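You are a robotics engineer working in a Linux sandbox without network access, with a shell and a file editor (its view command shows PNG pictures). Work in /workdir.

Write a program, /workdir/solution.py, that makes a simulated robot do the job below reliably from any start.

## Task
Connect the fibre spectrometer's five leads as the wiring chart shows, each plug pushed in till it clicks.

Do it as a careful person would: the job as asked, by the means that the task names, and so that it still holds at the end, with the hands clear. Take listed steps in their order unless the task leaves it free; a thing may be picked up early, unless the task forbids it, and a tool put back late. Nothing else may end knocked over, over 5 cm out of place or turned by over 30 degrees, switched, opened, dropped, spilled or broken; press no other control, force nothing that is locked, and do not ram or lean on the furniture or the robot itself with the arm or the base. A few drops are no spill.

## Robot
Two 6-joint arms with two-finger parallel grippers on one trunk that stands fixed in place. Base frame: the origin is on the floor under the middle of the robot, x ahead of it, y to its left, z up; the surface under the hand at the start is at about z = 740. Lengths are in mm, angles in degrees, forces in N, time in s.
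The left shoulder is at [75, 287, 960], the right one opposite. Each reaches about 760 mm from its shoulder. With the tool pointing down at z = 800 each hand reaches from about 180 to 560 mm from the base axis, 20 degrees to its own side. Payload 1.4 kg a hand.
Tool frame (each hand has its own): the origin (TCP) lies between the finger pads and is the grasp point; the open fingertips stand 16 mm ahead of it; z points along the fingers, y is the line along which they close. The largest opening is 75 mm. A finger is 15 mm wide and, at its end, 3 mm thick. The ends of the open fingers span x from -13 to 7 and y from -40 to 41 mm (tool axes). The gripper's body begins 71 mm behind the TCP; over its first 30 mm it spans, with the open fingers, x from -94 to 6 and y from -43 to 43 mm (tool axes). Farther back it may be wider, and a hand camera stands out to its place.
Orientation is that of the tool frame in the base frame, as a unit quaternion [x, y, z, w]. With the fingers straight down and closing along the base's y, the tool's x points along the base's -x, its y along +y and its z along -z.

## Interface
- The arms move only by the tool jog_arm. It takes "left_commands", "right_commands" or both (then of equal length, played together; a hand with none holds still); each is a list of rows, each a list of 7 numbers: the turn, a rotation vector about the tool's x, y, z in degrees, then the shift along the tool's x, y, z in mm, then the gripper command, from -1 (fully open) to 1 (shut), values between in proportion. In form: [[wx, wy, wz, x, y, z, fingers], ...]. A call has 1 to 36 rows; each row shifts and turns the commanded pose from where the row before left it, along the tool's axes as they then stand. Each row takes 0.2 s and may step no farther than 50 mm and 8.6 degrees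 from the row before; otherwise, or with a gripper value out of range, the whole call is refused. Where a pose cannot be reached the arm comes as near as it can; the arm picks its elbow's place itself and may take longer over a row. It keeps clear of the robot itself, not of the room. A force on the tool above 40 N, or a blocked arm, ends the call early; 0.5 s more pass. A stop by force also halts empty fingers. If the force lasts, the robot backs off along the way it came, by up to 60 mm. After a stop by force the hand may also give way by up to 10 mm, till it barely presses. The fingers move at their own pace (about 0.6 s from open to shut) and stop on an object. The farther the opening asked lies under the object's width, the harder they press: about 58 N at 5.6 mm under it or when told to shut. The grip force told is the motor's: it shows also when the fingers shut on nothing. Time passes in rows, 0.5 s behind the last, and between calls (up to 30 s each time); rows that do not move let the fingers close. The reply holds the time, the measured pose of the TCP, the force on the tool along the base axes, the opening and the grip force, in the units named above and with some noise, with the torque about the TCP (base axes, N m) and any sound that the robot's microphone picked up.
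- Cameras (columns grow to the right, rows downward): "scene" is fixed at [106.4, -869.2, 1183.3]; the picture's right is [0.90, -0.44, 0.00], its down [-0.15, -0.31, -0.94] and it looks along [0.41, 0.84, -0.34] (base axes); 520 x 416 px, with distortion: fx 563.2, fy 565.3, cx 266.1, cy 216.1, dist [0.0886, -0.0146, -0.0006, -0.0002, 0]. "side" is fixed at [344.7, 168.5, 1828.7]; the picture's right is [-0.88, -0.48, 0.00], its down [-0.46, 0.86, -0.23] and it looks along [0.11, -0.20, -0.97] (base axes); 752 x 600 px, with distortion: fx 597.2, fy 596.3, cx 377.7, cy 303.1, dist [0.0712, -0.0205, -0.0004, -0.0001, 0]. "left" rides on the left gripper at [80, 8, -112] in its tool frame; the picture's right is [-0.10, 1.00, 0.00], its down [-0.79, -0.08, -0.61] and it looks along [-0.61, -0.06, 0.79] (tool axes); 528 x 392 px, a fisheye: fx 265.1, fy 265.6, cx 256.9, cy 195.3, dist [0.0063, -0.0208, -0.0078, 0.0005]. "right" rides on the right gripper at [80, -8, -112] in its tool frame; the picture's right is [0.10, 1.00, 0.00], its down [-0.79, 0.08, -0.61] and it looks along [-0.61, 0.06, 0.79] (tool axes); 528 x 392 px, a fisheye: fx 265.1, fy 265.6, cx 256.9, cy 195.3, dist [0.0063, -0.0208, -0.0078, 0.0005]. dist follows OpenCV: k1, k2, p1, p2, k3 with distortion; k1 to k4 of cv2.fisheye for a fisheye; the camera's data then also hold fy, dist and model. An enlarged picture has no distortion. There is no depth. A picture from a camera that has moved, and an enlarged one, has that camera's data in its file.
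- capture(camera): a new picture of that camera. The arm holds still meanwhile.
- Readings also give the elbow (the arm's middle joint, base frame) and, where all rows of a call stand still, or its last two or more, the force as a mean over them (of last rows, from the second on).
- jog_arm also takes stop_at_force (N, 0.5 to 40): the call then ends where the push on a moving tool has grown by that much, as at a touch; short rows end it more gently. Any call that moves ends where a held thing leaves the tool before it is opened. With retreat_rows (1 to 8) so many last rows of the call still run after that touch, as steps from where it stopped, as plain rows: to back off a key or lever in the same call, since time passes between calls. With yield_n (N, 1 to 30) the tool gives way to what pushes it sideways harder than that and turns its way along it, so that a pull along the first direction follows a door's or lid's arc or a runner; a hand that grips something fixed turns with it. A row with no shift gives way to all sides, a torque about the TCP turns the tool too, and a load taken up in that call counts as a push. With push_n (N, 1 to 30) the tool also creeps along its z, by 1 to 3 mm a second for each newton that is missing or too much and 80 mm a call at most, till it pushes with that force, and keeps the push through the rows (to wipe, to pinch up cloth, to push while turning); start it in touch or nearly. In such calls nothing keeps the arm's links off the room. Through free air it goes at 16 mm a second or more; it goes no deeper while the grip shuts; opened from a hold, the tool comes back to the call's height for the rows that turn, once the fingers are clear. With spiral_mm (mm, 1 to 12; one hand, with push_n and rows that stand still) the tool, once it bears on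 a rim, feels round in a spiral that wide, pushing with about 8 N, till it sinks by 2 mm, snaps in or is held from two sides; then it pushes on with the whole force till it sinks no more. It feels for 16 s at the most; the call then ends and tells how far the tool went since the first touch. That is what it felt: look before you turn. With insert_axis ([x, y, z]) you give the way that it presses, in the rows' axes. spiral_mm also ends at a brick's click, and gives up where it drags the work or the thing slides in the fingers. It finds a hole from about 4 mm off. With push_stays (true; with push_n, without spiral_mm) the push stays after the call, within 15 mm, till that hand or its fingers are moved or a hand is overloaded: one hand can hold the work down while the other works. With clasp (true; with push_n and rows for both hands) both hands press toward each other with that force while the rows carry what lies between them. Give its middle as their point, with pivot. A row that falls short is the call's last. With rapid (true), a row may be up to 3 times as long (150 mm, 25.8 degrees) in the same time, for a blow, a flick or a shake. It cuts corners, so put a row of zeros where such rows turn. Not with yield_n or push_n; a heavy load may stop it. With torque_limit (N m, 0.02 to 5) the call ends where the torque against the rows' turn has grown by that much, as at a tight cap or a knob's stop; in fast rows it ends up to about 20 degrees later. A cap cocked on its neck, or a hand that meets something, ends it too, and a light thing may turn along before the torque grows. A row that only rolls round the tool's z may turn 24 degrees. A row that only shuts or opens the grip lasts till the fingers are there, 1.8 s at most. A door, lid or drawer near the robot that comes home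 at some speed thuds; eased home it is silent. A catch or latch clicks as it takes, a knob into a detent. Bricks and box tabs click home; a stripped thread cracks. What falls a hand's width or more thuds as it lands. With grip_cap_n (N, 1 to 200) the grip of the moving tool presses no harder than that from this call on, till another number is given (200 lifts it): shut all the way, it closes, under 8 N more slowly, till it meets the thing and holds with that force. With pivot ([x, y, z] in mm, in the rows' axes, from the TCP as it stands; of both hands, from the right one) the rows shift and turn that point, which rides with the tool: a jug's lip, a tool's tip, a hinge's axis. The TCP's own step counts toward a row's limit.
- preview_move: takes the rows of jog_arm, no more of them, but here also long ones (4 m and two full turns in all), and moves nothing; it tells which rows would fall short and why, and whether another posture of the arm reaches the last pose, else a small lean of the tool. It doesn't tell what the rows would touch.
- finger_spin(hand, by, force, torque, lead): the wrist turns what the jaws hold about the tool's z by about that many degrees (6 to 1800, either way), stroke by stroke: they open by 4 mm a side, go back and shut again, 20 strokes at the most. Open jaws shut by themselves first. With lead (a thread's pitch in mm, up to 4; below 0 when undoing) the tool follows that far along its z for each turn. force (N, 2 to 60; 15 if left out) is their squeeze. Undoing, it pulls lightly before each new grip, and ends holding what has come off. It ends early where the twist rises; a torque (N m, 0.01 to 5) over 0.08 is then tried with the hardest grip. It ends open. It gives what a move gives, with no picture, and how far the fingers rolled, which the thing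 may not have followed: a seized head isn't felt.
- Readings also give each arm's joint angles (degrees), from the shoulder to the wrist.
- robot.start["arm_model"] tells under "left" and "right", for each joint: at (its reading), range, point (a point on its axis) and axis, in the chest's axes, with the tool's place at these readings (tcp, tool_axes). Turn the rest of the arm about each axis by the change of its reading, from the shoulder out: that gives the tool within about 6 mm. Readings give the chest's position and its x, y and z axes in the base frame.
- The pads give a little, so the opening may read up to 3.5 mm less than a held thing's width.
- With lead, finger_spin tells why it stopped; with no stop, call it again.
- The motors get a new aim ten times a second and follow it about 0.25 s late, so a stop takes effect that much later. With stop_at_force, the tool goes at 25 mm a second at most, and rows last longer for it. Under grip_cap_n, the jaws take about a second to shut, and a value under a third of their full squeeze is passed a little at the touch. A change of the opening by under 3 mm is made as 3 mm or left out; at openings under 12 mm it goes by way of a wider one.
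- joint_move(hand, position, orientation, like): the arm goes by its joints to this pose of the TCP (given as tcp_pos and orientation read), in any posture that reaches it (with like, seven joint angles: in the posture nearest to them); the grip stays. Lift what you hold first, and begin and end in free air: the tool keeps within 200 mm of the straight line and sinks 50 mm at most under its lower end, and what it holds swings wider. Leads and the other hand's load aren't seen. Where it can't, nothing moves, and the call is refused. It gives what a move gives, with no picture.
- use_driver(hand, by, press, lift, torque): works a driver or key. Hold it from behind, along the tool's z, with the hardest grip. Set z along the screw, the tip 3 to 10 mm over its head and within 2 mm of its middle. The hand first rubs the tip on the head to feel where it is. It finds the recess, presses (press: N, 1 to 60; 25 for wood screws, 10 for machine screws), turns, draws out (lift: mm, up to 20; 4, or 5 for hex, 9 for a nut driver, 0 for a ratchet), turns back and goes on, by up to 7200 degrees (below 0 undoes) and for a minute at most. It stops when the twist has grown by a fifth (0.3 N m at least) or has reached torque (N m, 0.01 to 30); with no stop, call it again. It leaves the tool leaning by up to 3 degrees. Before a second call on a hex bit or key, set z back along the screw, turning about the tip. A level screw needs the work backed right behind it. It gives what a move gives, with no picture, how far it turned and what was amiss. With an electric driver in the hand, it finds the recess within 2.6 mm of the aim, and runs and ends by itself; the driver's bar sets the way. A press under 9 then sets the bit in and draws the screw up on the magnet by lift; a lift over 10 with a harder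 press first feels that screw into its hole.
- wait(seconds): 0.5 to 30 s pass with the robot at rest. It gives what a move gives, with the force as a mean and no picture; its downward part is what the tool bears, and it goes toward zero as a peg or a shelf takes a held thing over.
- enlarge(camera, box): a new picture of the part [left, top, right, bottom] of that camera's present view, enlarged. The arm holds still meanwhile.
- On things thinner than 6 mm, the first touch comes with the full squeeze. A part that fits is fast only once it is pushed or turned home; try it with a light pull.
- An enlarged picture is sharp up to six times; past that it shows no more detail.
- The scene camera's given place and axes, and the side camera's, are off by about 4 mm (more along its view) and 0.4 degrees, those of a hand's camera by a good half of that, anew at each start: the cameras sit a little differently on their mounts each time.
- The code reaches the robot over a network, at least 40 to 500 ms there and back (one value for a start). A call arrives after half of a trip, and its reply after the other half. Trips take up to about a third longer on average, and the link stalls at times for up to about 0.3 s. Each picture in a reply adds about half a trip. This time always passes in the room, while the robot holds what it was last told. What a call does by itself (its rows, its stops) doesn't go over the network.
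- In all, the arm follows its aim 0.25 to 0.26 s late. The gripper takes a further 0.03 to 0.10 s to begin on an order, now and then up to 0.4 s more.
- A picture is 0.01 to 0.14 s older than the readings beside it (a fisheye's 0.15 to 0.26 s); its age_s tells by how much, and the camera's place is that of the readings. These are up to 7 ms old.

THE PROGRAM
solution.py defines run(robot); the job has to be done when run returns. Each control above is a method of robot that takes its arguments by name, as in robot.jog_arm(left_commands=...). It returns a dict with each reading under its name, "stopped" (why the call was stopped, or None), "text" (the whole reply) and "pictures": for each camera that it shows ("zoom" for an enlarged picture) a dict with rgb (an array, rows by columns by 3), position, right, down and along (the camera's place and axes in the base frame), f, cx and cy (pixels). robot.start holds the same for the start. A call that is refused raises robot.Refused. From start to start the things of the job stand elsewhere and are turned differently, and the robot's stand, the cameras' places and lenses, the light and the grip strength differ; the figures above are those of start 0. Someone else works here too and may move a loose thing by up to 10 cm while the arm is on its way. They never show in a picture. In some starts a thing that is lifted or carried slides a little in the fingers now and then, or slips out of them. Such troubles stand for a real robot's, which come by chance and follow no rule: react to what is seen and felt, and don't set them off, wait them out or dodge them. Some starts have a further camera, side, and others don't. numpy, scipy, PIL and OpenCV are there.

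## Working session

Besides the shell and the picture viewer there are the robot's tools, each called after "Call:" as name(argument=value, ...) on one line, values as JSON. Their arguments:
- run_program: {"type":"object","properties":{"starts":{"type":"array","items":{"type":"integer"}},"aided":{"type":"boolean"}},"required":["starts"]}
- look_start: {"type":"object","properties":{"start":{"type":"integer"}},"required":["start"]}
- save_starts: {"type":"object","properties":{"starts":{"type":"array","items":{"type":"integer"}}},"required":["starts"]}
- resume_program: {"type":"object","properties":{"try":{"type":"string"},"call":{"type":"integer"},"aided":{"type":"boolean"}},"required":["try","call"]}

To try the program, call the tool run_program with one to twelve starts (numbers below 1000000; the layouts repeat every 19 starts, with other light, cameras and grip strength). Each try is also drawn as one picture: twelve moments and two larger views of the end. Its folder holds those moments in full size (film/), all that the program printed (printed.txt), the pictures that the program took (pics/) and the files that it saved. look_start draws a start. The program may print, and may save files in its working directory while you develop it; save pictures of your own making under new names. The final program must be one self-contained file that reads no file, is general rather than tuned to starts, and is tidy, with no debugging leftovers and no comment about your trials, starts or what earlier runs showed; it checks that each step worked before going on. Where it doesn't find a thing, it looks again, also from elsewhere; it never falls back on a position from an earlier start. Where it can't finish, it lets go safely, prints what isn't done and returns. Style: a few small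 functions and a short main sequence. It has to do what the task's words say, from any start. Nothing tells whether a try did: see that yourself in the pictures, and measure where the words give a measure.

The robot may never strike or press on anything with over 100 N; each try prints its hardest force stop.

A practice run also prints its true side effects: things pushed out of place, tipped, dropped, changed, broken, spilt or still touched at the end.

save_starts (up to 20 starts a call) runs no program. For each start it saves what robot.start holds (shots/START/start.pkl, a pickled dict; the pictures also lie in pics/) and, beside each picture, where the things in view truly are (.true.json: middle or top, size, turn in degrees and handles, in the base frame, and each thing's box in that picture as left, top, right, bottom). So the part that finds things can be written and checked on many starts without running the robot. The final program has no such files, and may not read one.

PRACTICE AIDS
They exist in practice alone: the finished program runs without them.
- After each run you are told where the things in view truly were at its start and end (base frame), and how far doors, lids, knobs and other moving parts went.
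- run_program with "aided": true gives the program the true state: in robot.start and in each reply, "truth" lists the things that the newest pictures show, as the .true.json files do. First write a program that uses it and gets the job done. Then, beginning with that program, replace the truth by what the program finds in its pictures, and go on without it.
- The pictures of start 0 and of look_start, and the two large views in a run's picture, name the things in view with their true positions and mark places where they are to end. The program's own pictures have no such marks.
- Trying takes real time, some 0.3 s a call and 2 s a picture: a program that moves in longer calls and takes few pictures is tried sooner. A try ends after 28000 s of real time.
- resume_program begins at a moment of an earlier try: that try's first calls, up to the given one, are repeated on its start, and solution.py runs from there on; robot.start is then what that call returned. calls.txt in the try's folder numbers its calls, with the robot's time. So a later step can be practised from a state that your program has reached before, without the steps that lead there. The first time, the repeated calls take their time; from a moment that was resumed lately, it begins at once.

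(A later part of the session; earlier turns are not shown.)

```bash
cd /workdir; sleep 3; sed -n 1,470p solution.py
```

```text
"""Connects the fibre spectrometer's five leads as the wiring chart shows.

The units are screwed down in one row, so their fronts serve as the reference for everything. The row frame has
its origin on the bench under the LIGHT socket, x into the units, y to the left and z up. Each hand camera finds
its own pose in that frame, and with it the error of its arm's readings. Lengths are in mm, angles in degrees.
"""
from collections import Counter, namedtuple
from contextlib import suppress
from functools import cache
from itertools import islice, product

import cv2
import numpy as np
from numpy.linalg import inv, norm
from scipy import ndimage
from scipy.spatial.transform import Rotation

Unit = namedtuple("Unit", "left right height colour")
Socket = namedtuple("Socket", "colour name y")

UNITS = [Unit(222, 126, 75, (50, 50, 48)), Unit(83, -83, 100, (50, 70, 115)), Unit(-123, -231, 85, (135, 135, 130)),
         Unit(-272, -438, 80, (68, 70, 72)), Unit(-480, -588, 75, (108, 110, 112))]
CHART = [Socket("black", "power unit OUT", 160), Socket("black", "light source POWER", 55),
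         Socket("orange", "light source LIGHT", 0), Socket("orange", "sample sphere IN", -150),
         Socket("green", "light source SHUTTER", -55), Socket("green", "spectrometer SYNC", -299.2),
         Socket("blue", "sample sphere OUT", -205), Socket("blue", "spectrometer FIBRE", -355),
         Socket("red", "spectrometer DATA", -410), Socket("red", "mini computer DATA", -520)]
HOLES = {"black": (6.8, 6.8, 3.4), "orange": (4.8, 4.8, 2.4), "green": (13.5, 9.5, 0), "blue": (4.8, 4.8, 2.4),
         "red": (13.5, 6, 0)}
SOCKET_Z = 40
BENCH_Z = 740


class Failed(Exception):
    """A step did not work."""


# ---------------------------------------------------------------- geometry

def frame(shift=(0, 0, 0), turn=(0, 0, 0)):
    """The pose with this origin and rotation vector."""
    pose = np.eye(4)
    pose[:3, :3] = cv2.Rodrigues(np.radians(np.array(turn, float)))[0]
    pose[:3, 3] = shift
    return pose


def from_axes(origin, axes):
    return frame(origin, Rotation.from_matrix(np.transpose(axes)).as_rotvec(degrees=True))


def nudge(six):
    return frame(six[:3], six[3:])


def between(a, b):
    """The nudge that takes pose a to pose b."""
    step = inv(a) @ b
    return np.r_[step[:3, 3], Rotation.from_matrix(step[:3, :3]).as_rotvec(degrees=True)]


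def place(pose, points):
    return np.asarray(points, float) @ pose[:3, :3].T + pose[:3, 3]


def tool_pose(point, lean, yaw=0):
    """The tool at this point, its fingers leaning forward from straight down."""
    return frame(point, (0, 0, yaw)) @ frame(turn=(0, 180 - lean, 0))


def jacobian(function, x):
    base = function(x)
    return np.stack([(function(x + step) - base) * 100 for step in np.eye(len(x)) / 100], -1)


def fit(misfit, covariance, scales, start=0):
    """Robust least squares with a prior about zero; misfit gives one row per measurement, in sigmas."""
    x, prior = np.zeros(len(covariance)) + start, inv(covariance)
    for scale in scales:
        error, slope = misfit(x), jacobian(misfit, x)
        weight = 1 / (1 + (error ** 2).sum(1) / scale ** 2)
        information = prior + np.einsum("n,nki,nkj->ij", weight, slope, slope)
        x = x - np.linalg.solve(information, prior @ x + np.einsum("n,nki,nk->i", weight, slope, error))
    return x, inv(information)


def lattice(centre, right, down, width, height, pitch):
    """Points that cover a rectangle like the pixels of a picture."""
    across, along = (np.arange(-round(size / 2 / pitch), round(size / 2 / pitch) + 1) * pitch
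                     for size in (width, height))
    return np.add(centre, across[None, :, None] * right + along[:, None, None] * down)


def lookup(image, pixels):
    return cv2.remap(image, pixels.astype(np.float32), None, cv2.INTER_LINEAR, borderMode=cv2.BORDER_REPLICATE)


def peak_offset(before, at, after):
    return (before - after) / (2 * np.minimum(before - 2 * at + after, -1e-9))


def best_match(image, pattern):
    """How well a pattern matches, and where: in pixels to the right of and below the middle of the image."""
    match = cv2.matchTemplate(image, pattern, cv2.TM_CCOEFF_NORMED)
    _, best, _, (column, row) = cv2.minMaxLoc(match)
    if not (0 < row < match.shape[0] - 1 and 0 < column < match.shape[1] - 1):
        return 0, 0, 0
    return (best, column + peak_offset(*match[row, column - 1:column + 2]) - match.shape[1] // 2,
            row + peak_offset(*match[row - 1:row + 2, column]) - match.shape[0] // 2)


class View:
    """A hand camera's picture, with the pose of the camera and the arm's readings at the time."""

    def __init__(self, picture, tool=None, angles=None, white=1):
        self.rgb = picture["rgb"].astype(np.float32)
        self.tool, self.angles, self.white = tool, angles, white
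        self.focal = np.array([picture["f"], picture.get("fy", picture["f"])])
        self.fisheye = picture["dist"] if picture.get("model") == "fisheye" else None
        self.centre = np.array([picture["cx"], picture["cy"]]) - (0 if self.fisheye is None else 0.5)
        self.pose = from_axes(picture["position"], [picture[axis] for axis in ("right", "down", "along")])

    def pixels(self, points, pose=None):
        local = place(inv(self.pose if pose is None else pose), points)
        if self.fisheye is None:
            return local[..., :2] / np.maximum(local[..., 2:], 1) * self.focal + self.centre
        radius = norm(local[..., :2], axis=-1, keepdims=True) + 1e-9
        angle = np.minimum(np.arctan2(radius, local[..., 2:]), 1.4)
        bent = angle + sum(k * angle ** (2 * i + 3) for i, k in enumerate(self.fisheye))
        return local[..., :2] / radius * bent * self.focal + self.centre

    def scale(self, point):
        """Pixels to the mm at this point."""
        return self.focal[0] / norm(point - self.pose[:3, 3])

    def shows(self, points):
        pixels = self.pixels(points)
        inside = ((pixels > 1) & (pixels < np.subtract(self.rgb.shape[1::-1], 2))).all(-1)
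        return inside & (norm((pixels - self.centre) / self.focal, axis=-1) < (9 if self.fisheye is None else 0.88))

    def sample(self, points):
        return lookup(self.rgb, self.pixels(points))


# ---------------------------------------------------------------- finding the row of units

Mark = namedtuple("Mark", "centre down grey blur")
RIGHT, DOWN, NEARER = np.array([[0., -1, 0], [0, 0, -1], [-1, 0, 0]])
MARK_PITCH = 0.3


def rounded(y, z, width, height, radius, pitch):
    """How much of each pixel a rounded rectangle covers."""
    a, b = abs(y) - width / 2 + radius, abs(z) - height / 2 + radius
    distance = np.hypot(np.maximum(a, 0), np.maximum(b, 0)) + np.minimum(np.maximum(a, b), 0) - radius
    return np.clip(0.5 - distance / pitch, 0, 1)[..., None]


def draw_fronts(points, pitch):
    """The colours of the units' fronts, without their lettering."""
    y, z = points[..., 1], points[..., 2] - SOCKET_Z
    image = np.full(points.shape, 90.)
    for unit in UNITS:
        image[(y < unit.left) & (y > unit.right)] = unit.colour
    for socket in CHART:
        for shape, grey in ((24.2, 22.2, 3.2), 40), ((23.2, 21.2, 2.8), 135), (HOLES[socket.colour], 45):
            image += (grey - image) * rounded(y - socket.y, z, *shape, pitch)
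    return image.astype(np.float32)


def known_marks():
    """Each socket's plate, and the arrow above it on the unit's top."""
    marks = []
    for socket in CHART:
        unit = next(unit for unit in UNITS if unit.right < socket.y < unit.left)
        centre = np.array([0, socket.y, SOCKET_Z])
        plate = draw_fronts(lattice(centre, RIGHT, DOWN, 29, 27, MARK_PITCH), MARK_PITCH)
        x, y, _ = np.moveaxis(lattice((9.5, 0, 0), RIGHT, NEARER, 18, 11, MARK_PITCH), -1, 0)
        arrow = ((x < 12.3) & (abs(y) < (x - 5) * 0.69)).astype(np.float32)
        marks += [Mark(centre, DOWN, plate.mean(-1), 0),
                  Mark(np.array([9.5, socket.y, unit.height]), NEARER, arrow if unit.colour[0] < 90 else -arrow, 0)]
    return marks


def pixel_size(view, centre, down):
    """How many mm of a face one pixel covers, across and downward."""
    pixels = view.pixels([centre, centre + RIGHT, centre + down])
    return 1 / (norm(pixels[1:] - pixels[0], axis=1) + 1e-6)


def find_mark(view, mark, reach):
    """The pixel at which a mark shows, within reach mm of where it is expected, and how sure that is; or None."""
    size = pixel_size(view, mark.centre, mark.down)
    height, width = (np.array(mark.grey.shape) - 1) * MARK_PITCH
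    corners = [mark.centre + a * width * RIGHT + b * height * mark.down for a, b in product((-.5, .5), repeat=2)]
    facing = (view.pose[:3, 3] - mark.centre) @ np.cross(mark.down, RIGHT) > 0
    if not facing or size.max() > height / 6 or not view.shows(corners).all():
        return None
    seen = view.sample(lattice(mark.centre, RIGHT, mark.down, width + 2 * reach, height + 2 * reach, MARK_PITCH))
    blur = 0.8 * np.sqrt(np.maximum(size ** 2 - mark.blur ** 2, 0.01)) / MARK_PITCH
    best, across, along = best_match(seen.mean(-1), cv2.GaussianBlur(mark.grey, (0, 0), blur[0], sigmaY=blur[1]))
    if best < 0.8:
        return None
    pixel = view.pixels(mark.centre + (across * RIGHT + along * mark.down) * MARK_PITCH)
    return pixel, 0.15 + 0.08 / size.min() + 2 * (1 - best)


def learn_lettering(view, marks):
    """Adds patches of the lettering in a registered view to the marks; they stay in sight when plugs hide plates."""
    for unit, z in product(UNITS, (16, 62)):
        for y in np.arange(unit.right + 13, unit.left - 12, 11):
            centre = np.array([0., y, z])
            points = lattice(centre, RIGHT, DOWN, 16, 13, MARK_PITCH)
            if view.shows(points).all() and all(norm(mark.centre - centre) > 1 for mark in marks):
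                grey = view.sample(points).mean(-1)
                borders = np.r_[grey[:3], grey[-3:]]
                if grey.std() > max(0.12 * grey.mean(), 3 * borders.std()):
                    marks.append(Mark(centre, DOWN, grey, pixel_size(view, centre, DOWN)))


def locate(view, marks, covariance, hint=None):
    """Corrects the view's pose by the marks in it. Gives the nudge, its covariance and how many marks agree."""
    guess, step, spread, agreeing = view.pose, np.zeros(6), covariance, 0
    centres = np.array([mark.centre for mark in marks])
    slope = jacobian(lambda six: place(guess @ nudge(six) @ inv(guess), centres), step)
    if hint is not None:
        view.pose = hint
    for _ in range(3):
        reach = np.clip(3 * np.sqrt(np.einsum("nki,ij,nkj->n", slope, spread, slope)), 2, 16)
        found = [(mark.centre, *hit) for mark, far in zip(marks, reach) if (hit := find_mark(view, mark, far))]
        if len(found) < 2:
            break
        points, pixels, sigmas = map(np.array, zip(*found))

        def misfit(six):
            return (view.pixels(points, guess @ nudge(six)) - pixels) / sigmas[:, None]
        step, spread = fit(misfit, covariance, (30, 10, 5, 2.5, 2.5))
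        agreeing = int((norm(misfit(step), axis=1) < 3).sum())
        view.pose = guess @ nudge(step)
    return step, spread, agreeing


def search_unit(view, unit):
    """Likely poses of the camera in the row frame, the best first, from a view whose pose is in the base frame."""
    middle = np.array([0, (unit.left + unit.right) / 2, SOCKET_Z])

    def detail(image):
        return cv2.GaussianBlur(image, (0, 0), 1) - 0.7 * cv2.GaussianBlur(image, (0, 0), 8)
    pattern = detail(draw_fronts(lattice(middle, RIGHT, DOWN, 150, 36, 2), 2))
    guesses = []
    for x, roll in product(range(380, 660, 12), (-5, 0, 5)):
        rolled = frame((x, view.pose[1, 3], BENCH_Z + SOCKET_Z), (roll, 0, 0))
        seen = view.sample(place(rolled, lattice((0, 0, 0), RIGHT, DOWN, 640, 180, 2)))
        best, across, along = best_match(detail(seen), pattern)
        guesses.append((best, inv(rolled @ frame(2 * (across * RIGHT + along * DOWN) - middle)) @ view.pose))
    return [pose for _, pose in sorted(guesses, key=lambda guess: -guess[0])[:4]]


# ---------------------------------------------------------------- finding plugs

# A plug's frame has its origin in the middle of the body's front face, with x along the metal nose.
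# Its tail is the course of its cable, and it lies under the leads of some colours; all, where that isn't known.
Plug = namedtuple("Plug", "colour pose tail under", defaults=[np.empty((0, 3)), frozenset(HOLES)])
Shape = namedtuple("Shape", "width nose hue")
SHAPES = {"black": Shape(13, 10, None), "orange": Shape(13, 14, 40), "green": Shape(17, 13, 148),
          "blue": Shape(13, 14, 218), "red": Shape(17, 9, 0)}
PLUG_LENGTH, PLUG_HEIGHT, PLUG_CORNER = 28, 13, 2.6
PLUG_MIDDLE = np.array([-PLUG_LENGTH / 2, 0, 0])
TAIL_START, TAIL_STEP = 36, 3


def likeness(view, colour):
    """For each pixel, how much it looks like a lead of this colour."""
    red, green, blue = cv2.split(np.log(cv2.GaussianBlur(view.rgb, (0, 0), 0.7) / view.white + 6))
    chroma = red - (green + blue) / 2 + 0.866j * (green - blue)
    if SHAPES[colour].hue is None:
        return (5.6 - np.maximum(np.maximum(red, green), blue)) * np.clip(2.2 - 4 * abs(chroma), 0, 1)
    off = abs(np.angle(chroma * np.exp(-1j * np.radians(SHAPES[colour].hue)), deg=True))
    return (abs(chroma) * np.clip((24 if SHAPES[colour].hue < 90 else 38) / 10 - off / 10, 0, 1)).astype(np.float32)


@cache
def surfaces(shape):
    """Points on the plug's body, on its boot, and around the first bit of its cable."""
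    turn, rise = np.meshgrid(np.radians(np.arange(0, 91, 15)), np.radians(np.arange(0, 91, 15)))
    octant = np.stack([np.cos(turn) * np.cos(rise), np.sin(turn) * np.cos(rise), np.sin(rise)], -1).reshape(-1, 3)
    corner = np.array([PLUG_LENGTH, shape.width, PLUG_HEIGHT]) / 2 + PLUG_CORNER * (octant - 1)
    body = np.concatenate([corner * signs for signs in product((-1, 1), repeat=3)]) + PLUG_MIDDLE
    around = np.radians(np.arange(0, 360, 10))

    def ring(back, radius):
        return np.stack([np.full(36, -PLUG_LENGTH - back), radius * np.cos(around), radius * np.sin(around)], -1)
    return body, np.r_[ring(0, 4.5), ring(10, 3)], np.r_[ring(10, 2.6), ring(25, 2.6)]


def outline(view, shape, pose, spacing=1.):
    """Points of the plug's frame that lie on its silhouette, and the outward directions there in the picture."""
    parts = surfaces(shape)
    pixels = [view.pixels(place(pose, part)).astype(np.float32) for part in parts]
    hulls = [cv2.convexHull(part, returnPoints=False).ravel() for part in pixels]
    points, normals, scale = [], [], view.scale(pose[:3, 3])
    for i in (0, 1):
        ring = np.r_[hulls[i], hulls[i][0]]
        sides = np.diff(pixels[i][ring], axis=0)
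        run = np.r_[0, np.cumsum(norm(sides, axis=1))]
        for at in np.interp(np.arange(0, run[-1] - 1e-3, spacing * scale), run, np.arange(len(run))):
            k, part = int(at), at % 1
            pixel = (pixels[i][ring[k]] + part * sides[k]).tolist()
            if all(cv2.pointPolygonTest(pixels[j][hulls[j]], pixel, True) < -0.4 * scale for j in (1 - i, 2)):
                points.append(parts[i][ring[k]] * (1 - part) + parts[i][ring[k + 1]] * part)
                normals.append(np.array([sides[k][1], -sides[k][0]]) / norm(sides[k]))
    return np.array(points), np.array(normals)


def search_plug(view, like, shape, poses, shifts, band=1.3):
    """The best of these poses, each tried with all these shifts, by the contrast along its outline."""
    results = []
    for pose in poses:
        points, normals = outline(view, shape, pose, 1.5)
        pixels = view.pixels(place(pose, points) + shifts[:, None])
        normals = normals * max(band * view.scale(pose[:3, 3]), 1.8)
        scores = np.clip((lookup(like, pixels - normals) - lookup(like, pixels + normals)) / 0.45, -1, 1).mean(1)
        results.append((scores.max(), frame(shifts[scores.argmax()]) @ pose))
    return max(results, key=lambda result: result[0])[1]


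def find_edges(view, like, pixels, normals, reach):
    """How far along each normal the plug's edge lies, in pixels, and whether there is a clear one."""
    steps = np.arange(-int(reach) - 3, int(reach) + 4)
    lines = pixels[:, None] + steps[None, :, None] * normals[:, None]
    beside = normals[:, None, ::-1] * (1, -1)
    colours, kind = (np.mean([lookup(image, lines + k * beside) for k in range(-2, 3)], 0)
                     for image in (view.rgb, like))
    change = norm(ndimage.gaussian_filter1d(colours, 1, axis=1, order=1), axis=-1)
    drop = np.clip(kind[:, :-6] - kind[:, 6:], 0, 0.6)
    before, at, after = change[:, 2:-4], change[:, 3:-3], change[:, 4:-2]
    merit = np.sqrt(at) * drop * (at >= before) * (at > after) * (drop > 0.1) * (at > 1.5)
    best = np.arange(len(pixels)), merit.argmax(1)
    return steps[3:-3][best[1]] + peak_offset(before[best], at[best], after[best]), merit[best] > 0


def refine_plug(view, like, shape, pose, expected, doubt, reaches=(1.6, 0.8, 0.5)):
    """Fits the plug's outline to the picture. Gives its pose, and the share of the outline that agrees."""
    share = 0
    for reach in reaches:
        points, normals = outline(view, shape, pose, 0.7)
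        pixels, scale = view.pixels(place(pose, points)), view.scale(pose[:3, 3])
        distance, clear = find_edges(view, like, pixels, normals, max(reach * scale, 2))
        if clear.sum() < 10:
            return pose, 0
        edges, sigma, start = pixels + distance[:, None] * normals, 0.5 + 0.04 * scale, between(expected, pose)

        def misfit(six):
            off = (view.pixels(place(expected @ nudge(six), points)) - edges) * normals
            return off[clear].sum(1, keepdims=True) / sigma
        six, _ = fit(misfit, np.diag(np.square(doubt)), (4 * reach, 1.5, 1.5), start)
        pose, share = expected @ nudge(six), (abs(misfit(six)) < 2).sum() / len(points)
    return pose, share


def heading(pose):
    return np.degrees(np.arctan2(pose[1, 0], pose[0, 0]))


def lying(centre, yaw, pitch=0, roll=0):
    """The pose of a plug whose body has this centre."""
    return frame(centre, (0, 0, yaw)) @ frame(turn=(0, pitch, 0)) @ frame(-PLUG_MIDDLE, (roll, 0, 0))


def blobs(view, colour, points):
    """Those of these points on the bench at which something has a plug's colour and size, the likeliest first."""
    like = lookup(likeness(view, colour), view.pixels(points))
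    thick, broad = (cv2.morphologyEx(like, cv2.MORPH_OPEN, cv2.getStructuringElement(cv2.MORPH_ELLIPSE, (size, size)))
                    for size in (5, 17))
    strength = cv2.GaussianBlur(thick - broad, (0, 0), 3) * view.shows(points)
    peaks = (strength == ndimage.maximum_filter(strength, 15)) & (strength > 0.2)
    return points[peaks][np.argsort(-strength[peaks])]


def plug_on_bench(view, colour, near):
    """The pose of the plug that lies near this point, seen from above, and the share of its outline that agrees."""
    like, shape, results = likeness(view, colour), SHAPES[colour], []
    shifts = lattice((0, 0, 0), NEARER, RIGHT, 10, 10, 0.5).reshape(-1, 3)
    poses = [lying((*near[:2], PLUG_HEIGHT / 2), yaw) for yaw in range(0, 360, 12)]
    rough = search_plug(view, like, shape, poses, 3 * shifts, 1.6)
    x, y, _ = place(rough, PLUG_MIDDLE)
    for (height, roll), flip in product({shape.width: 90, PLUG_HEIGHT: 0}.items(), (0, 180)):
        poses = [lying((x, y, height / 2), heading(rough) + flip + turn, 0, roll) for turn in range(-10, 11, 2)]
        pose = search_plug(view, like, shape, poses, shifts, 0.6)
        pose, share = refine_plug(view, like, shape, pose, pose, (5, 5, 0.5, 3, 2, 10))
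        spine = lookup(like, view.pixels(place(pose, lattice((-22, 0, 0), RIGHT, NEARER, 2, 44, 1)))) - np.median(like)
        share *= np.median(spine) > (0.45 if shape.hue is None else 0.25)
        results.append((share + 0.08 * pose[2, 2] + 0.5 * spine[PLUG_LENGTH + 2:].mean(), pose, share))
    _, pose, share = max(results, key=lambda result: result[0])
    if 0 < share < 0.8 and (propped := plug_propped_up(view, like, shape, pose))[1] > 0.87:
        return propped
    return pose, share


def plug_propped_up(view, like, shape, level):
    """The same for a plug that its cable tilts or rolls, starting from the best level pose."""
    x, y, _ = place(level, PLUG_MIDDLE)
    poses = [lying((x, y, 8 + pitch / 3), heading(level) + turn, pitch, roll)
             for turn, pitch, roll in product(range(-15, 16, 5), range(0, 31, 10), (0, -30, 30, -60, 60, 90))]
    pose = search_plug(view, like, shape, poses, lattice((0, 0, 0), NEARER, RIGHT, 12, 12, 0.6).reshape(-1, 3), 0.6)
    return refine_plug(view, like, shape, pose, pose, (5, 5, 1, 12, 6, 10))


def trace_tail(view, colour, pose):
    """Points along a lying plug's cable, from its boot on and as far as the view shows it."""
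    def points(course):
        return np.stack([course.real, course.imag, np.full(course.shape, 3)], -1)
    courses = (place(pose, np.outer((TAIL_START - TAIL_STEP, TAIL_START), NEARER)) @ (1, 1j, 0))[None]
    ridge = cv2.GaussianBlur(likeness(view, colour), (0, 0), view.scale(pose[:3, 3]))
    turns, scores = np.radians(np.arange(-15, 16, 3)), np.zeros(1)
    for _ in range(55):
        ends = courses[:, -1:] + np.diff(courses[:, -2:]) * np.exp(1j * turns)
        totals = scores[:, None] + lookup(ridge, view.pixels(points(ends))) - 4 * turns ** 2
        best = np.argsort(-totals, axis=None)[:600]
        courses, scores = np.c_[courses[best // len(turns)], ends.flat[best]], totals.flat[best]
    tail = points(courses[0, 1:])
    return tail[np.logical_and.accumulate(view.shows(tail))]


def colours_on(view, points):
    """The colours of the leads that lie uppermost at these points."""
    likes = np.array([lookup(cv2.morphologyEx(likeness(view, colour), cv2.MORPH_TOPHAT, np.ones((21, 21))),
                             view.pixels(points[None]))[0] * (0.5 if shape.hue is None else 1)
                      for colour, shape in SHAPES.items()])
    return frozenset(list(SHAPES)[i] for i in likes.argmax(0)[likes.max(0) > 0.3])


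def plug_close_up(view, colour, expected):
    """The pose of a plug that lies just before the fingers, and the share of its outline that agrees."""
    like, shape = likeness(view, colour), SHAPES[colour]
    centre = place(expected, PLUG_MIDDLE)
    poses = [frame(centre, (0, 0, turn)) @ frame(-centre) @ expected for turn in range(-12, 13, 3)]
    shifts = lattice((0, 0, 0), *view.pose[:3, :2].T, 36, 12, 1).reshape(-1, 3)
    pose = search_plug(view, like, shape, poses, shifts, 1)
    return refine_plug(view, like, shape, pose, expected, (2, 2, 2, 3, 2, 10))


def plug_in_hand(view, colour, expected):
    """The same for a held plug, seen against the bench. Its top mirrors the fingers, so there darkness tells it."""
    coloured, light = likeness(view, colour), np.log(cv2.GaussianBlur(view.rgb, (0, 0), 1) + 6).mean(-1)
    dark = np.minimum(np.percentile(light[len(light) // 2:], 80) - light, 0.55)
    poses = [expected @ frame(PLUG_MIDDLE, (0, pitch, 0)) @ frame(-PLUG_MIDDLE) for pitch in range(-20, 17, 2)]
    pose, slides = expected, np.outer(np.arange(-7, 5, 0.4), expected[:3, 2])
    for _ in range(2):
        low, high = view.pixels(place(pose, [(-PLUG_LENGTH, 0, -2), (-PLUG_LENGTH, 0, 5)]))[:, 1]
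        rear = np.clip((high - np.arange(len(view.rgb))) / (high - low), 0, 1)[:, None]
        like = (rear * coloured + (1 - rear) * dark).astype(np.float32)
        pose = search_plug(view, like, SHAPES[colour], poses, slides, 0.5)
    return refine_plug(view, like, SHAPES[colour], pose, expected, (0.8, 0.4, 2, 0.15, 5, 0.1), (0.8, 0.5, 0.4))


def plug_in_socket(view, colour, expected):
    """The same for a plug that sticks in a socket."""
    like = likeness(view, colour)
    pose = search_plug(view, like, SHAPES[colour], [expected], np.outer(np.arange(-3, 14, 0.5), NEARER))
    return refine_plug(view, like, SHAPES[colour], pose, expected, (5, 1, 0.05, 0.5, 0.2, 1))


# ---------------------------------------------------------------- the arms

FINGERTIP = np.array([5., 0, 16])  # midway between the tips' lower corners, in the tool frame
WIDE_OPEN = 75


class Arm:
```

```bash
cd /workdir; sed -n 470,900p solution.py
```

```text
class Arm:
    """One arm: moves it in the row frame and keeps an estimate of how its readings are off.

    The estimate has six joint offsets, six numbers for the base in the row frame, and six for the play that is
    left over at the hand, which is forgotten as the hand moves on.
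    """
    JOINTS = [0, 1, 3, 4, 5, 6]
    STIFFNESS = np.array([3300, 6400, 6300, 232, 200, 230])  # N mm a degree
    PLAY = np.diag([0] * 12 + [1.5, 2, 1.5, 0.4, 0.3, 0.4]) ** 2
    DOUBT = np.diag([1.5, 1.5, 1.5, 3, 3, 3, 40, 40, 8, 0.7, 1, 3] + [0] * 6) ** 2 + PLAY

    def __init__(self, robot, side, marks):
        self.robot, self.side, self.marks = robot, side, marks
        self.sign = 1 if side == "left" else -1
        self.reply = robot.start
        model = robot.start["arm_model"][side]
        self.chest = frame(robot.start["chest position"])
        self.axes, self.points, self.zero, self.limits = (np.array(model[key])[self.JOINTS]
                                                          for key in ("axis", "point", "at", "range"))
        self.tool = from_axes(model["tcp"], model["tool_axes"])
        self.command, self.opening, self.sounds, self.at_rest = self.reading(), WIDE_OPEN, "", True
        self.lens = View(robot.start["pictures"][side])
        self.mount = inv(self.reading()) @ self.lens.pose
        self.white = np.ones(3, np.float32)
        self.seat = np.eye(4)
        self.base = np.eye(4)
        self.errors = np.zeros(18)
        self.covariance = self.DOUBT

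    def call(self, control, **arguments):
        try:
            reply = getattr(self.robot, control)(**arguments)
        except self.robot.Refused as refusal:
            raise Failed(f"{control} was refused ({refusal})") from refusal
        self.sounds += str(reply.get("heard") or "")
        return reply

    def read(self, name):
        return np.array(self.reply[f"{self.side}_{name}"])

    def reading(self):
        return frame(self.read("tcp_pos"), Rotation.from_quat(self.read("orientation")).as_rotvec(degrees=True))

    def angles(self):
        return self.read("joint angles")[self.JOINTS]

    def forward(self, angles):
        pose = self.chest
        for axis, point, angle in zip(self.axes, self.points, angles - self.zero):
            turn = frame(point, axis * angle)
            turn[:3, 3] -= turn[:3, :3] @ point
            pose = pose @ turn
        return pose @ self.tool

    def inverse(self, pose):
        """The joint angles that come nearest to a pose in the base frame."""
        angles = np.array([10., 25, 110, 10, 90, 0])
        for _ in range(25):
            def miss(trial):
                return between(pose, self.forward(trial)) * [1, 1, 1, 4, 4, 4]
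            slope = jacobian(miss, angles)
            step = np.linalg.solve(slope.T @ slope + 0.02 * np.eye(6), slope.T @ miss(angles))
            angles = np.clip(angles - step * min(1, 25 / (norm(step) + 1e-9)), *self.limits.T)
            if norm(step) < 0.05:
                break
        return angles

    def correction(self, angles, errors):
        """What takes a read pose to the true one in the row frame, apart from the play."""
        return self.base @ nudge(errors[6:12]) @ self.forward(angles + errors[:6]) @ inv(self.forward(angles))

    def pose(self):
        """The true pose of the tool."""
        return self.correction(self.angles(), self.errors) @ self.reading() @ nudge(self.errors[12:]) @ self.seat

    def reading_for(self, pose):
        """What the readings will be when the tool truly is at this pose."""
        pose = pose @ inv(nudge(self.errors[12:]) @ self.seat)
        reading = inv(self.correction(self.angles(), self.errors)) @ pose
        return inv(self.correction(self.inverse(reading), self.errors)) @ pose

    def row(self, step):
        return [*step[3:].tolist(), *step[:3].tolist(), 1 - 2 * float(self.opening) / WIDE_OPEN]

    def reaches(self, pose):
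        """Whether the arm gets there with its elbow well bent, and clear of the trunk."""
        reading = self.reading_for(pose)
        angles, rows = self.inverse(reading), {f"{self.side}_commands": [self.row(between(self.command, reading))]}
        return (norm(between(reading, self.forward(angles))) < 1 and angles[2] > 50
                and abs(self.limits - angles[:, None]).min() > 4
                and (reading[0, 3] > 380 or "robot's body" not in self.call("preview_move", **rows)["text"]))

    def give(self, point, force):
        """How far the command has to lead the tool for it to exert a force at a point, both in the tool frame."""
        angles = self.angles()
        here = inv(self.forward(angles))
        levers = np.degrees(jacobian(lambda trial: place(here @ self.forward(trial), point), angles))
        return here @ self.forward(angles + force @ levers / self.STIFFNESS)

    def lead(self, command):
        return norm(between(self.reading(), command)[:3])

    def send(self, *poses, pace=30, **options):
        """Takes the commanded pose through these poses of the base frame, pace mm a row."""
        rows, before = [], self.reading()
        for pose in poses:
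            whole = between(self.command, pose)
            for left in range(int(max(norm(whole[:3]) / pace, norm(whole[3:]) / 6)) + 1, 0, -1):
                step = between(self.command, pose) / left
                rows.append(self.row(step))
                self.command = self.command @ nudge(step)
        rows += [self.row(np.zeros(6))] * 2
        self.at_rest = False
        for first in range(0, len(rows), 36):
            self.reply = self.call("jog_arm", **{f"{self.side}_commands": rows[first:first + 36]}, **options)
            if self.reply["stopped"] or "out of reach" in self.reply["text"]:
                self.command = self.reading()
                raise Failed(f"the {self.side} arm could not finish a move")
        self.forget(0.97 * np.exp(-norm(between(before, self.reading()) * [1, 1, 1, 3, 3, 3]) / 150))

    def forget(self, kept):
        fade = np.r_[np.ones(12), np.full(6, kept)]
        self.errors = self.errors * fade
        self.covariance = self.covariance * np.outer(fade, fade) + (1 - kept ** 2) * self.PLAY

    def move(self, *poses, **options):
        self.send(*map(self.reading_for, poses), **options)

    def trim(self, pose, **options):
        """A short move that also makes up for how far the tool trails its command."""
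        self.send(self.reading_for(pose) @ inv(self.reading()) @ self.command, **options)

    def set_fingers(self, opening, softly=False):
        self.opening = opening
        self.send(self.command, grip_cap_n=6 if softly else 200)
        return self.read("finger_gap")

    def hover(self, point, lean, yaw=0):
        """Goes to a pose to look from or, if that is out of reach, to one nearer the middle of the arm's range."""
        inward = 1 if place(inv(self.base), point)[0] > 350 or lean < 20 else -1
        for k in inward * np.arange(10):
            pose = tool_pose(point + 8 * k * NEARER, lean + 2 * k, yaw)
            if self.reaches(pose):
                break
        with suppress(Failed):
            self.move(pose)

    def settle(self):
        """Waits in free air till the arm has come to rest."""
        for _ in range(8):
            if not self.at_rest:
                before, self.reply = self.reading(), self.call("wait", seconds=0.5)
                self.at_rest = self.lead(before) < 0.4
        if self.lead(self.command) > 7:  # a stop has reset the command
            self.command = self.reading()

    def picture(self, point=None, half=0):
        """A new view: the whole picture, or an enlargement of half pixels around a point of the tool frame."""
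        if point is None:
            picture = self.call("capture", camera=self.side)["pictures"][self.side]
        else:
            size = np.array(self.lens.rgb.shape[1::-1])
            middle = np.clip(self.lens.pixels(place(self.seat, point), self.mount), half, size - half)
            box = [int(edge) for edge in (*(middle - half), *(middle + half))]
            picture = self.call("enlarge", camera=self.side, box=box)["pictures"]["zoom"]
        view = View(picture, self.reading(), self.angles(), self.white)
        view.pose = inv(self.seat) @ self.mount
        return view

    def hides(self, pixel):
        """Whether a pixel of the whole picture is on or close to one of the wide open fingers."""
        tips = self.lens.pixels(place(self.seat, FINGERTIP + np.outer((0.5, -0.5), WIDE_OPEN * RIGHT)), self.mount)
        return pixel[1] > tips[:, 1].mean() - 20 and not tips[0, 0] + 13 < pixel[0] < tips[1, 0] - 13

    def look(self, point=None, half=0):
        """A new view, registered in the row frame; an enlarged one is centred on a point of that frame."""
        self.settle()
        view = self.picture(None if point is None else place(inv(self.pose()), point), half)
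        if self.register(view) < 3 and point is None:
            self.covariance = self.covariance + 16 * self.PLAY
            self.register(view)
        return view

    def sighted(self):
        """The tool's pose by the camera alone, since the readings miss how the arm bends under a push."""
        view = self.picture()
        on_tool, view.pose = view.pose, self.pose() @ view.pose
        locate(view, self.marks, np.diag([4, 4, 4, 1, 1, 1]) ** 2)
        return view.pose @ inv(on_tool)

    def register(self, view, guess=None):
        """Gives a view its true pose, and learns the arm's errors from it. Tells how many marks were seen."""
        def camera(errors):
            return self.correction(view.angles, errors) @ view.tool @ nudge(errors[12:]) @ self.mount
        view.pose = expected = camera(self.errors)
        slope = jacobian(lambda errors: between(expected, camera(errors)), self.errors)
        prior = slope @ self.covariance @ slope.T
        step, spread, agreeing = locate(view, self.marks, prior, guess)
        if agreeing >= 3:
            gain = self.covariance @ slope.T @ inv(prior)
            self.covariance = self.covariance - gain @ (prior - spread) @ gain.T
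            for _ in range(3):
                self.errors = self.errors + gain @ (step - between(expected, camera(self.errors)))
        view.pose = camera(self.errors)
        return agreeing

    def find_row(self, unit, y):
        """Looks for a unit from y, and from beside that if need be, to get the first fix on the row."""
        for aside, x in ((0, 370), (80, 330), (-80, 400), (160, 350), (-160, 350)):
            self.send(tool_pose((x, y + aside, BENCH_Z + 210), 38))
            self.settle()
            view = self.picture()
            view.pose = read = view.tool @ self.mount
            for guess in search_unit(view, unit):
                self.base = frame((*-inv(guess @ inv(read))[:2, 3], -BENCH_Z))
                kept = self.errors, self.covariance
                if self.register(view, guess) >= 4:
                    return
                self.errors, self.covariance = kept
        raise Failed("the units were not found")

    def relearn(self, views):
        """Works the errors out afresh from these views, starting from the present estimate."""
        self.covariance = self.DOUBT
        for view in views:
            self.forget(0)
            self.register(view)

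    def find_fingertips(self):
        """Measures how the open fingers sit before the camera. Tells whether both tips were seen."""
        view, tips = self.picture(FINGERTIP, 85), []
        sight = FINGERTIP - view.pose[:3, 3]
        right, down = np.array([0., 1, 0]), np.array([-sight[2], 0, sight[0]]) / norm(sight)
        for sign in (-1, 1):
            tip = FINGERTIP + right * sign * self.read("finger_gap") / 2
            out, low, _ = np.moveaxis(lattice((0, 0, 0), sign * np.eye(3)[0], np.eye(3)[1], 12, 12, 0.15), -1, 0)
            finger = (low > -0.25) & (out > -0.17 * low) & (out < 2.7 + 0.8 * low)
            best, across, along = best_match(view.sample(lattice(tip, right, down, 26, 26, 0.15)).mean(-1),
                                             cv2.GaussianBlur(-finger.astype(np.float32), (0, 0), 1))
            if best < 0.85:
                return False
            tips.append(tip + 0.15 * (across * right + along * down) - view.pose[:3, 3])
        middle = view.pose[:3, 3] + np.mean(tips, 0) * self.read("finger_gap") / norm(tips[1] - tips[0])
        self.seat = self.seat @ frame(middle - FINGERTIP)
        return True


# ---------------------------------------------------------------- getting the arms ready

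def park(arm):
    rest = tool_pose((300, arm.sign * 480, BENCH_Z + 230), 25)
    if norm(between(arm.command, rest)) > 1:
        arm.send(rest)


def make_way(arms, arm):
    """Parks the other arm, so that this one has the bench to itself."""
    park(arms[arm is arms[0]])
    return arm


def calibrate(arm, unit, y):
    """Finds the row, learns the arm's errors and the lettering on this side, and measures the fingers' place."""
    arm.find_row(unit, y)
    middle, views, lettered = (unit.left + unit.right) / 2, [], []
    for x, out, z, lean, yaw in ((-45, -60, 170, 25, 0), (-45, 130, 170, 25, 10), (-95, 170, 110, 42, 0),
                                 (-95, 45, 110, 42, 0), (-95, -45, 110, 42, 0), (-95, -175, 110, 42, 0),
                                 (-160, -60, 70, 40, 25), (-160, 90, 70, 40, -25)):
        arm.hover((x, middle + arm.sign * out, z), lean, arm.sign * yaw)
        views.append(arm.look())
        if lean > 40:
            lettered.append(arm.look((0, middle + arm.sign * out, SOCKET_Z), 75))
    arm.relearn(lettered + views)
    for view in lettered:
        if locate(view, arm.marks[:2 * len(CHART)], Arm.PLAY[12:, 12:] / 10)[2] >= 2:
            learn_lettering(view, arm.marks)
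    for out in (300, 200, 100, 0, -100):
        arm.hover((-190, middle + arm.sign * out, 190), 0)
        if arm.find_fingertips():
            break
    else:
        raise Failed(f"the {arm.side} fingertips were not seen")
    bench = [view.sample(lattice((-30, view.pose[1, 3], 0), RIGHT, NEARER, 200, 40, 4)) for view in views]
    white = np.median(bench, (0, 1, 2))
    arm.white = white / white.mean()


# ---------------------------------------------------------------- what lies where

STRIP = 125  # the width of bench that shows between the open fingers


def home(socket):
    """The pose of a plug that is pushed fully into this socket."""
    return frame((0, socket.y, SOCKET_Z))


def seated(socket):
    return Plug(socket.colour, home(socket))


def middle(plug):
    return place(plug.pose, PLUG_MIDDLE)


def on_bench(plug):
    return plug.pose[2, 3] < SOCKET_Z / 2


def overlaid(plug, colour):
    return plug and plug._replace(under=plug.under | {colour})


class Bench:
    """The loose plugs that have been seen, and the sockets that are done."""

    def __init__(self):
        self.loose, self.done = [], set()
        self.setbacks, self.shifts, self.searches = Counter(), Counter(), 0

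    def open_sockets(self, colour=None):
        return [socket for socket in CHART if socket not in self.done and colour in (None, socket.colour)]

    def pairings(self):
        """The loose plug for each socket that has one: the left plug of a lead goes to the left socket."""
        pairs = {}
        for colour in SHAPES:
            plugs = sorted((plug for plug in self.loose if plug.colour == colour), key=lambda plug: -middle(plug)[1])
            sockets = self.open_sockets(colour)
            if len(plugs) == 1:
                sockets.sort(key=lambda socket: abs(socket.y - middle(plugs[0])[1]))
            pairs.update(zip(sockets, plugs))
        return pairs

    def missing(self):
        return [socket for socket in self.open_sockets() if socket not in self.pairings()]

    def charted(self):
        """The loose plugs in the order of the chart, with None where a socket has none."""
        return list(map(self.pairings().get, CHART))

    def besides(self, plug):
        return [other for other in self.loose if other is not plug]

    def take(self, plug):
        """Forgets a plug that has been moved. From now on its lead may lie on any other."""
        self.loose = [overlaid(other, plug.colour) for other in self.besides(plug)]

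    def note(self, plug):
        """Takes a sighting in, in place of older ones that it contradicts."""
        same = [old for old in self.loose if old.colour == plug.colour and norm(middle(old) - middle(plug)) > 10]
        others = [old for old in self.loose if old.colour != plug.colour]
        self.loose = others + [plug, *same][:len(self.open_sockets(plug.colour))]

    def survey(self, arm, y, lean=0):
        """Looks down between the fingers on a strip of the bench. Gives the plugs in it."""
        arm.opening = WIDE_OPEN
        arm.hover((-190 + 6 * lean, y, 200), lean)
        view, grid = arm.look(), lattice((-130, y, PLUG_HEIGHT / 2), RIGHT, NEARER, 2 * STRIP + 60, 360, 2)
        plugged = [view.pixels(place(home(socket), PLUG_MIDDLE)) for socket in self.done]

        def covered(point):
            return (abs(point[1] - y) < STRIP and point[0] < 25 and point[2] < SOCKET_Z - 10
                    and view.shows(point + 15 * NEARER) and not arm.hides(view.pixels(point))
                    and all(norm(view.pixels(point) - pixel) > 12 for pixel in plugged)
                    and not any(point[0] > -3 and unit.right - 2 < point[1] < unit.left + 2 for unit in UNITS))
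        for colour in filter(self.open_sockets, SHAPES):
            points = blobs(view, colour, grid)
            self.loose = [plug for plug in self.loose if plug.colour != colour or not covered(middle(plug))
                          or (norm(points - middle(plug), axis=1) < 10).any()]
            for point in islice(filter(covered, points), 4):
                pose, share = plug_on_bench(arm.look(point, 36), colour, point)
                if share > 0.53:
                    tail = trace_tail(view, colour, pose)
                    self.note(Plug(colour, pose, tail, colours_on(view, np.r_[[point], tail]) - {colour}))
        return [plug for plug in self.loose if covered(middle(plug))]

    def check(self, arm, socket):
        """Looks down on a socket. It stays done only if its plug is seen to be home."""
        for aside in (0, 25, -25):
            arm.hover((-40, socket.y + aside, 115), 22)
            arm.look()
            pose, share = plug_in_socket(arm.look(place(home(socket), PLUG_MIDDLE), 60), socket.colour, home(socket))
            if socket not in self.done:
                break
            if share > 0.4 and pose[0, 3] > -2:
                return
        self.done.discard(socket)
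        if share > 0.4:
            self.note(Plug(socket.colour, pose))


# ---------------------------------------------------------------- choosing what to do next

Grip = namedtuple("Grip", "lean back skew")
Step = namedtuple("Step", "arm plug grip socket shift")
GRIPS = sorted((Grip(*grip) for grip in product((46, 40, 34), (0, 4, 8), (0, -10, 10, -20, 20))),
               key=lambda grip: 1.2 * grip.back + 0.8 * abs(grip.skew) - grip.lean)
PUSHING_GRIPS = [Grip(lean, -3, 0) for lean in (60, 55, 50, 45)]  # the flatter the hand, the harder it can push
SHIFTING_GRIPS = [Grip(lean, back, turn + skew) for back, skew, turn, lean  # the later ones take the cable
                  in product((0, 8, 30, 60, 90, 120), (0, -20, 20, -35, 35), (0, 180), (30, 46, 10))]
GRIP_PLACE = 15.5  # how far behind the front of a plug the fingertips like to be
SHIFT_COST = 0.3  # how much hindrance a shift has to save
SLACK_SPAN = 200  # a lead whose plugs are farther apart than this drags the loose one along
STAGES = np.arange(2 ** len(CHART))[:, None] >> np.arange(len(CHART)) & 1  # which plugs are in, at each stage
NEXT_STAGES = np.arange(len(STAGES))[:, None] | 2 ** np.arange(len(CHART))


def grip_pose(grip):
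    """The tool in the plug's frame. The fingertips stay just above the plug's underside."""
    return tool_pose((-GRIP_PLACE - grip.back, 0, -4.3), grip.lean, grip.skew) @ frame(-FINGERTIP)


def drawn_back(pose, distance):
    return pose @ frame((0, 0, -distance))


def raised(pose, z):
    return frame((0, 0, max(z - pose[2, 3], 0))) @ pose


def graspable(pose):
    """A plug's pose as the fingers follow it: level, unless its tail is propped up or it leans on an edge."""
    yaw, pitch, roll = Rotation.from_matrix(pose[:3, :3]).as_euler("ZYX", degrees=True)
    roll = np.clip(roll, -25, 25) * (20 < abs(roll) < 55)
    return lying(place(pose, PLUG_MIDDLE) + (0, 0, abs(roll) / 10), yaw, pitch * (pitch > 10), roll)


def on_cable(grip):
    return grip.back > 20
```

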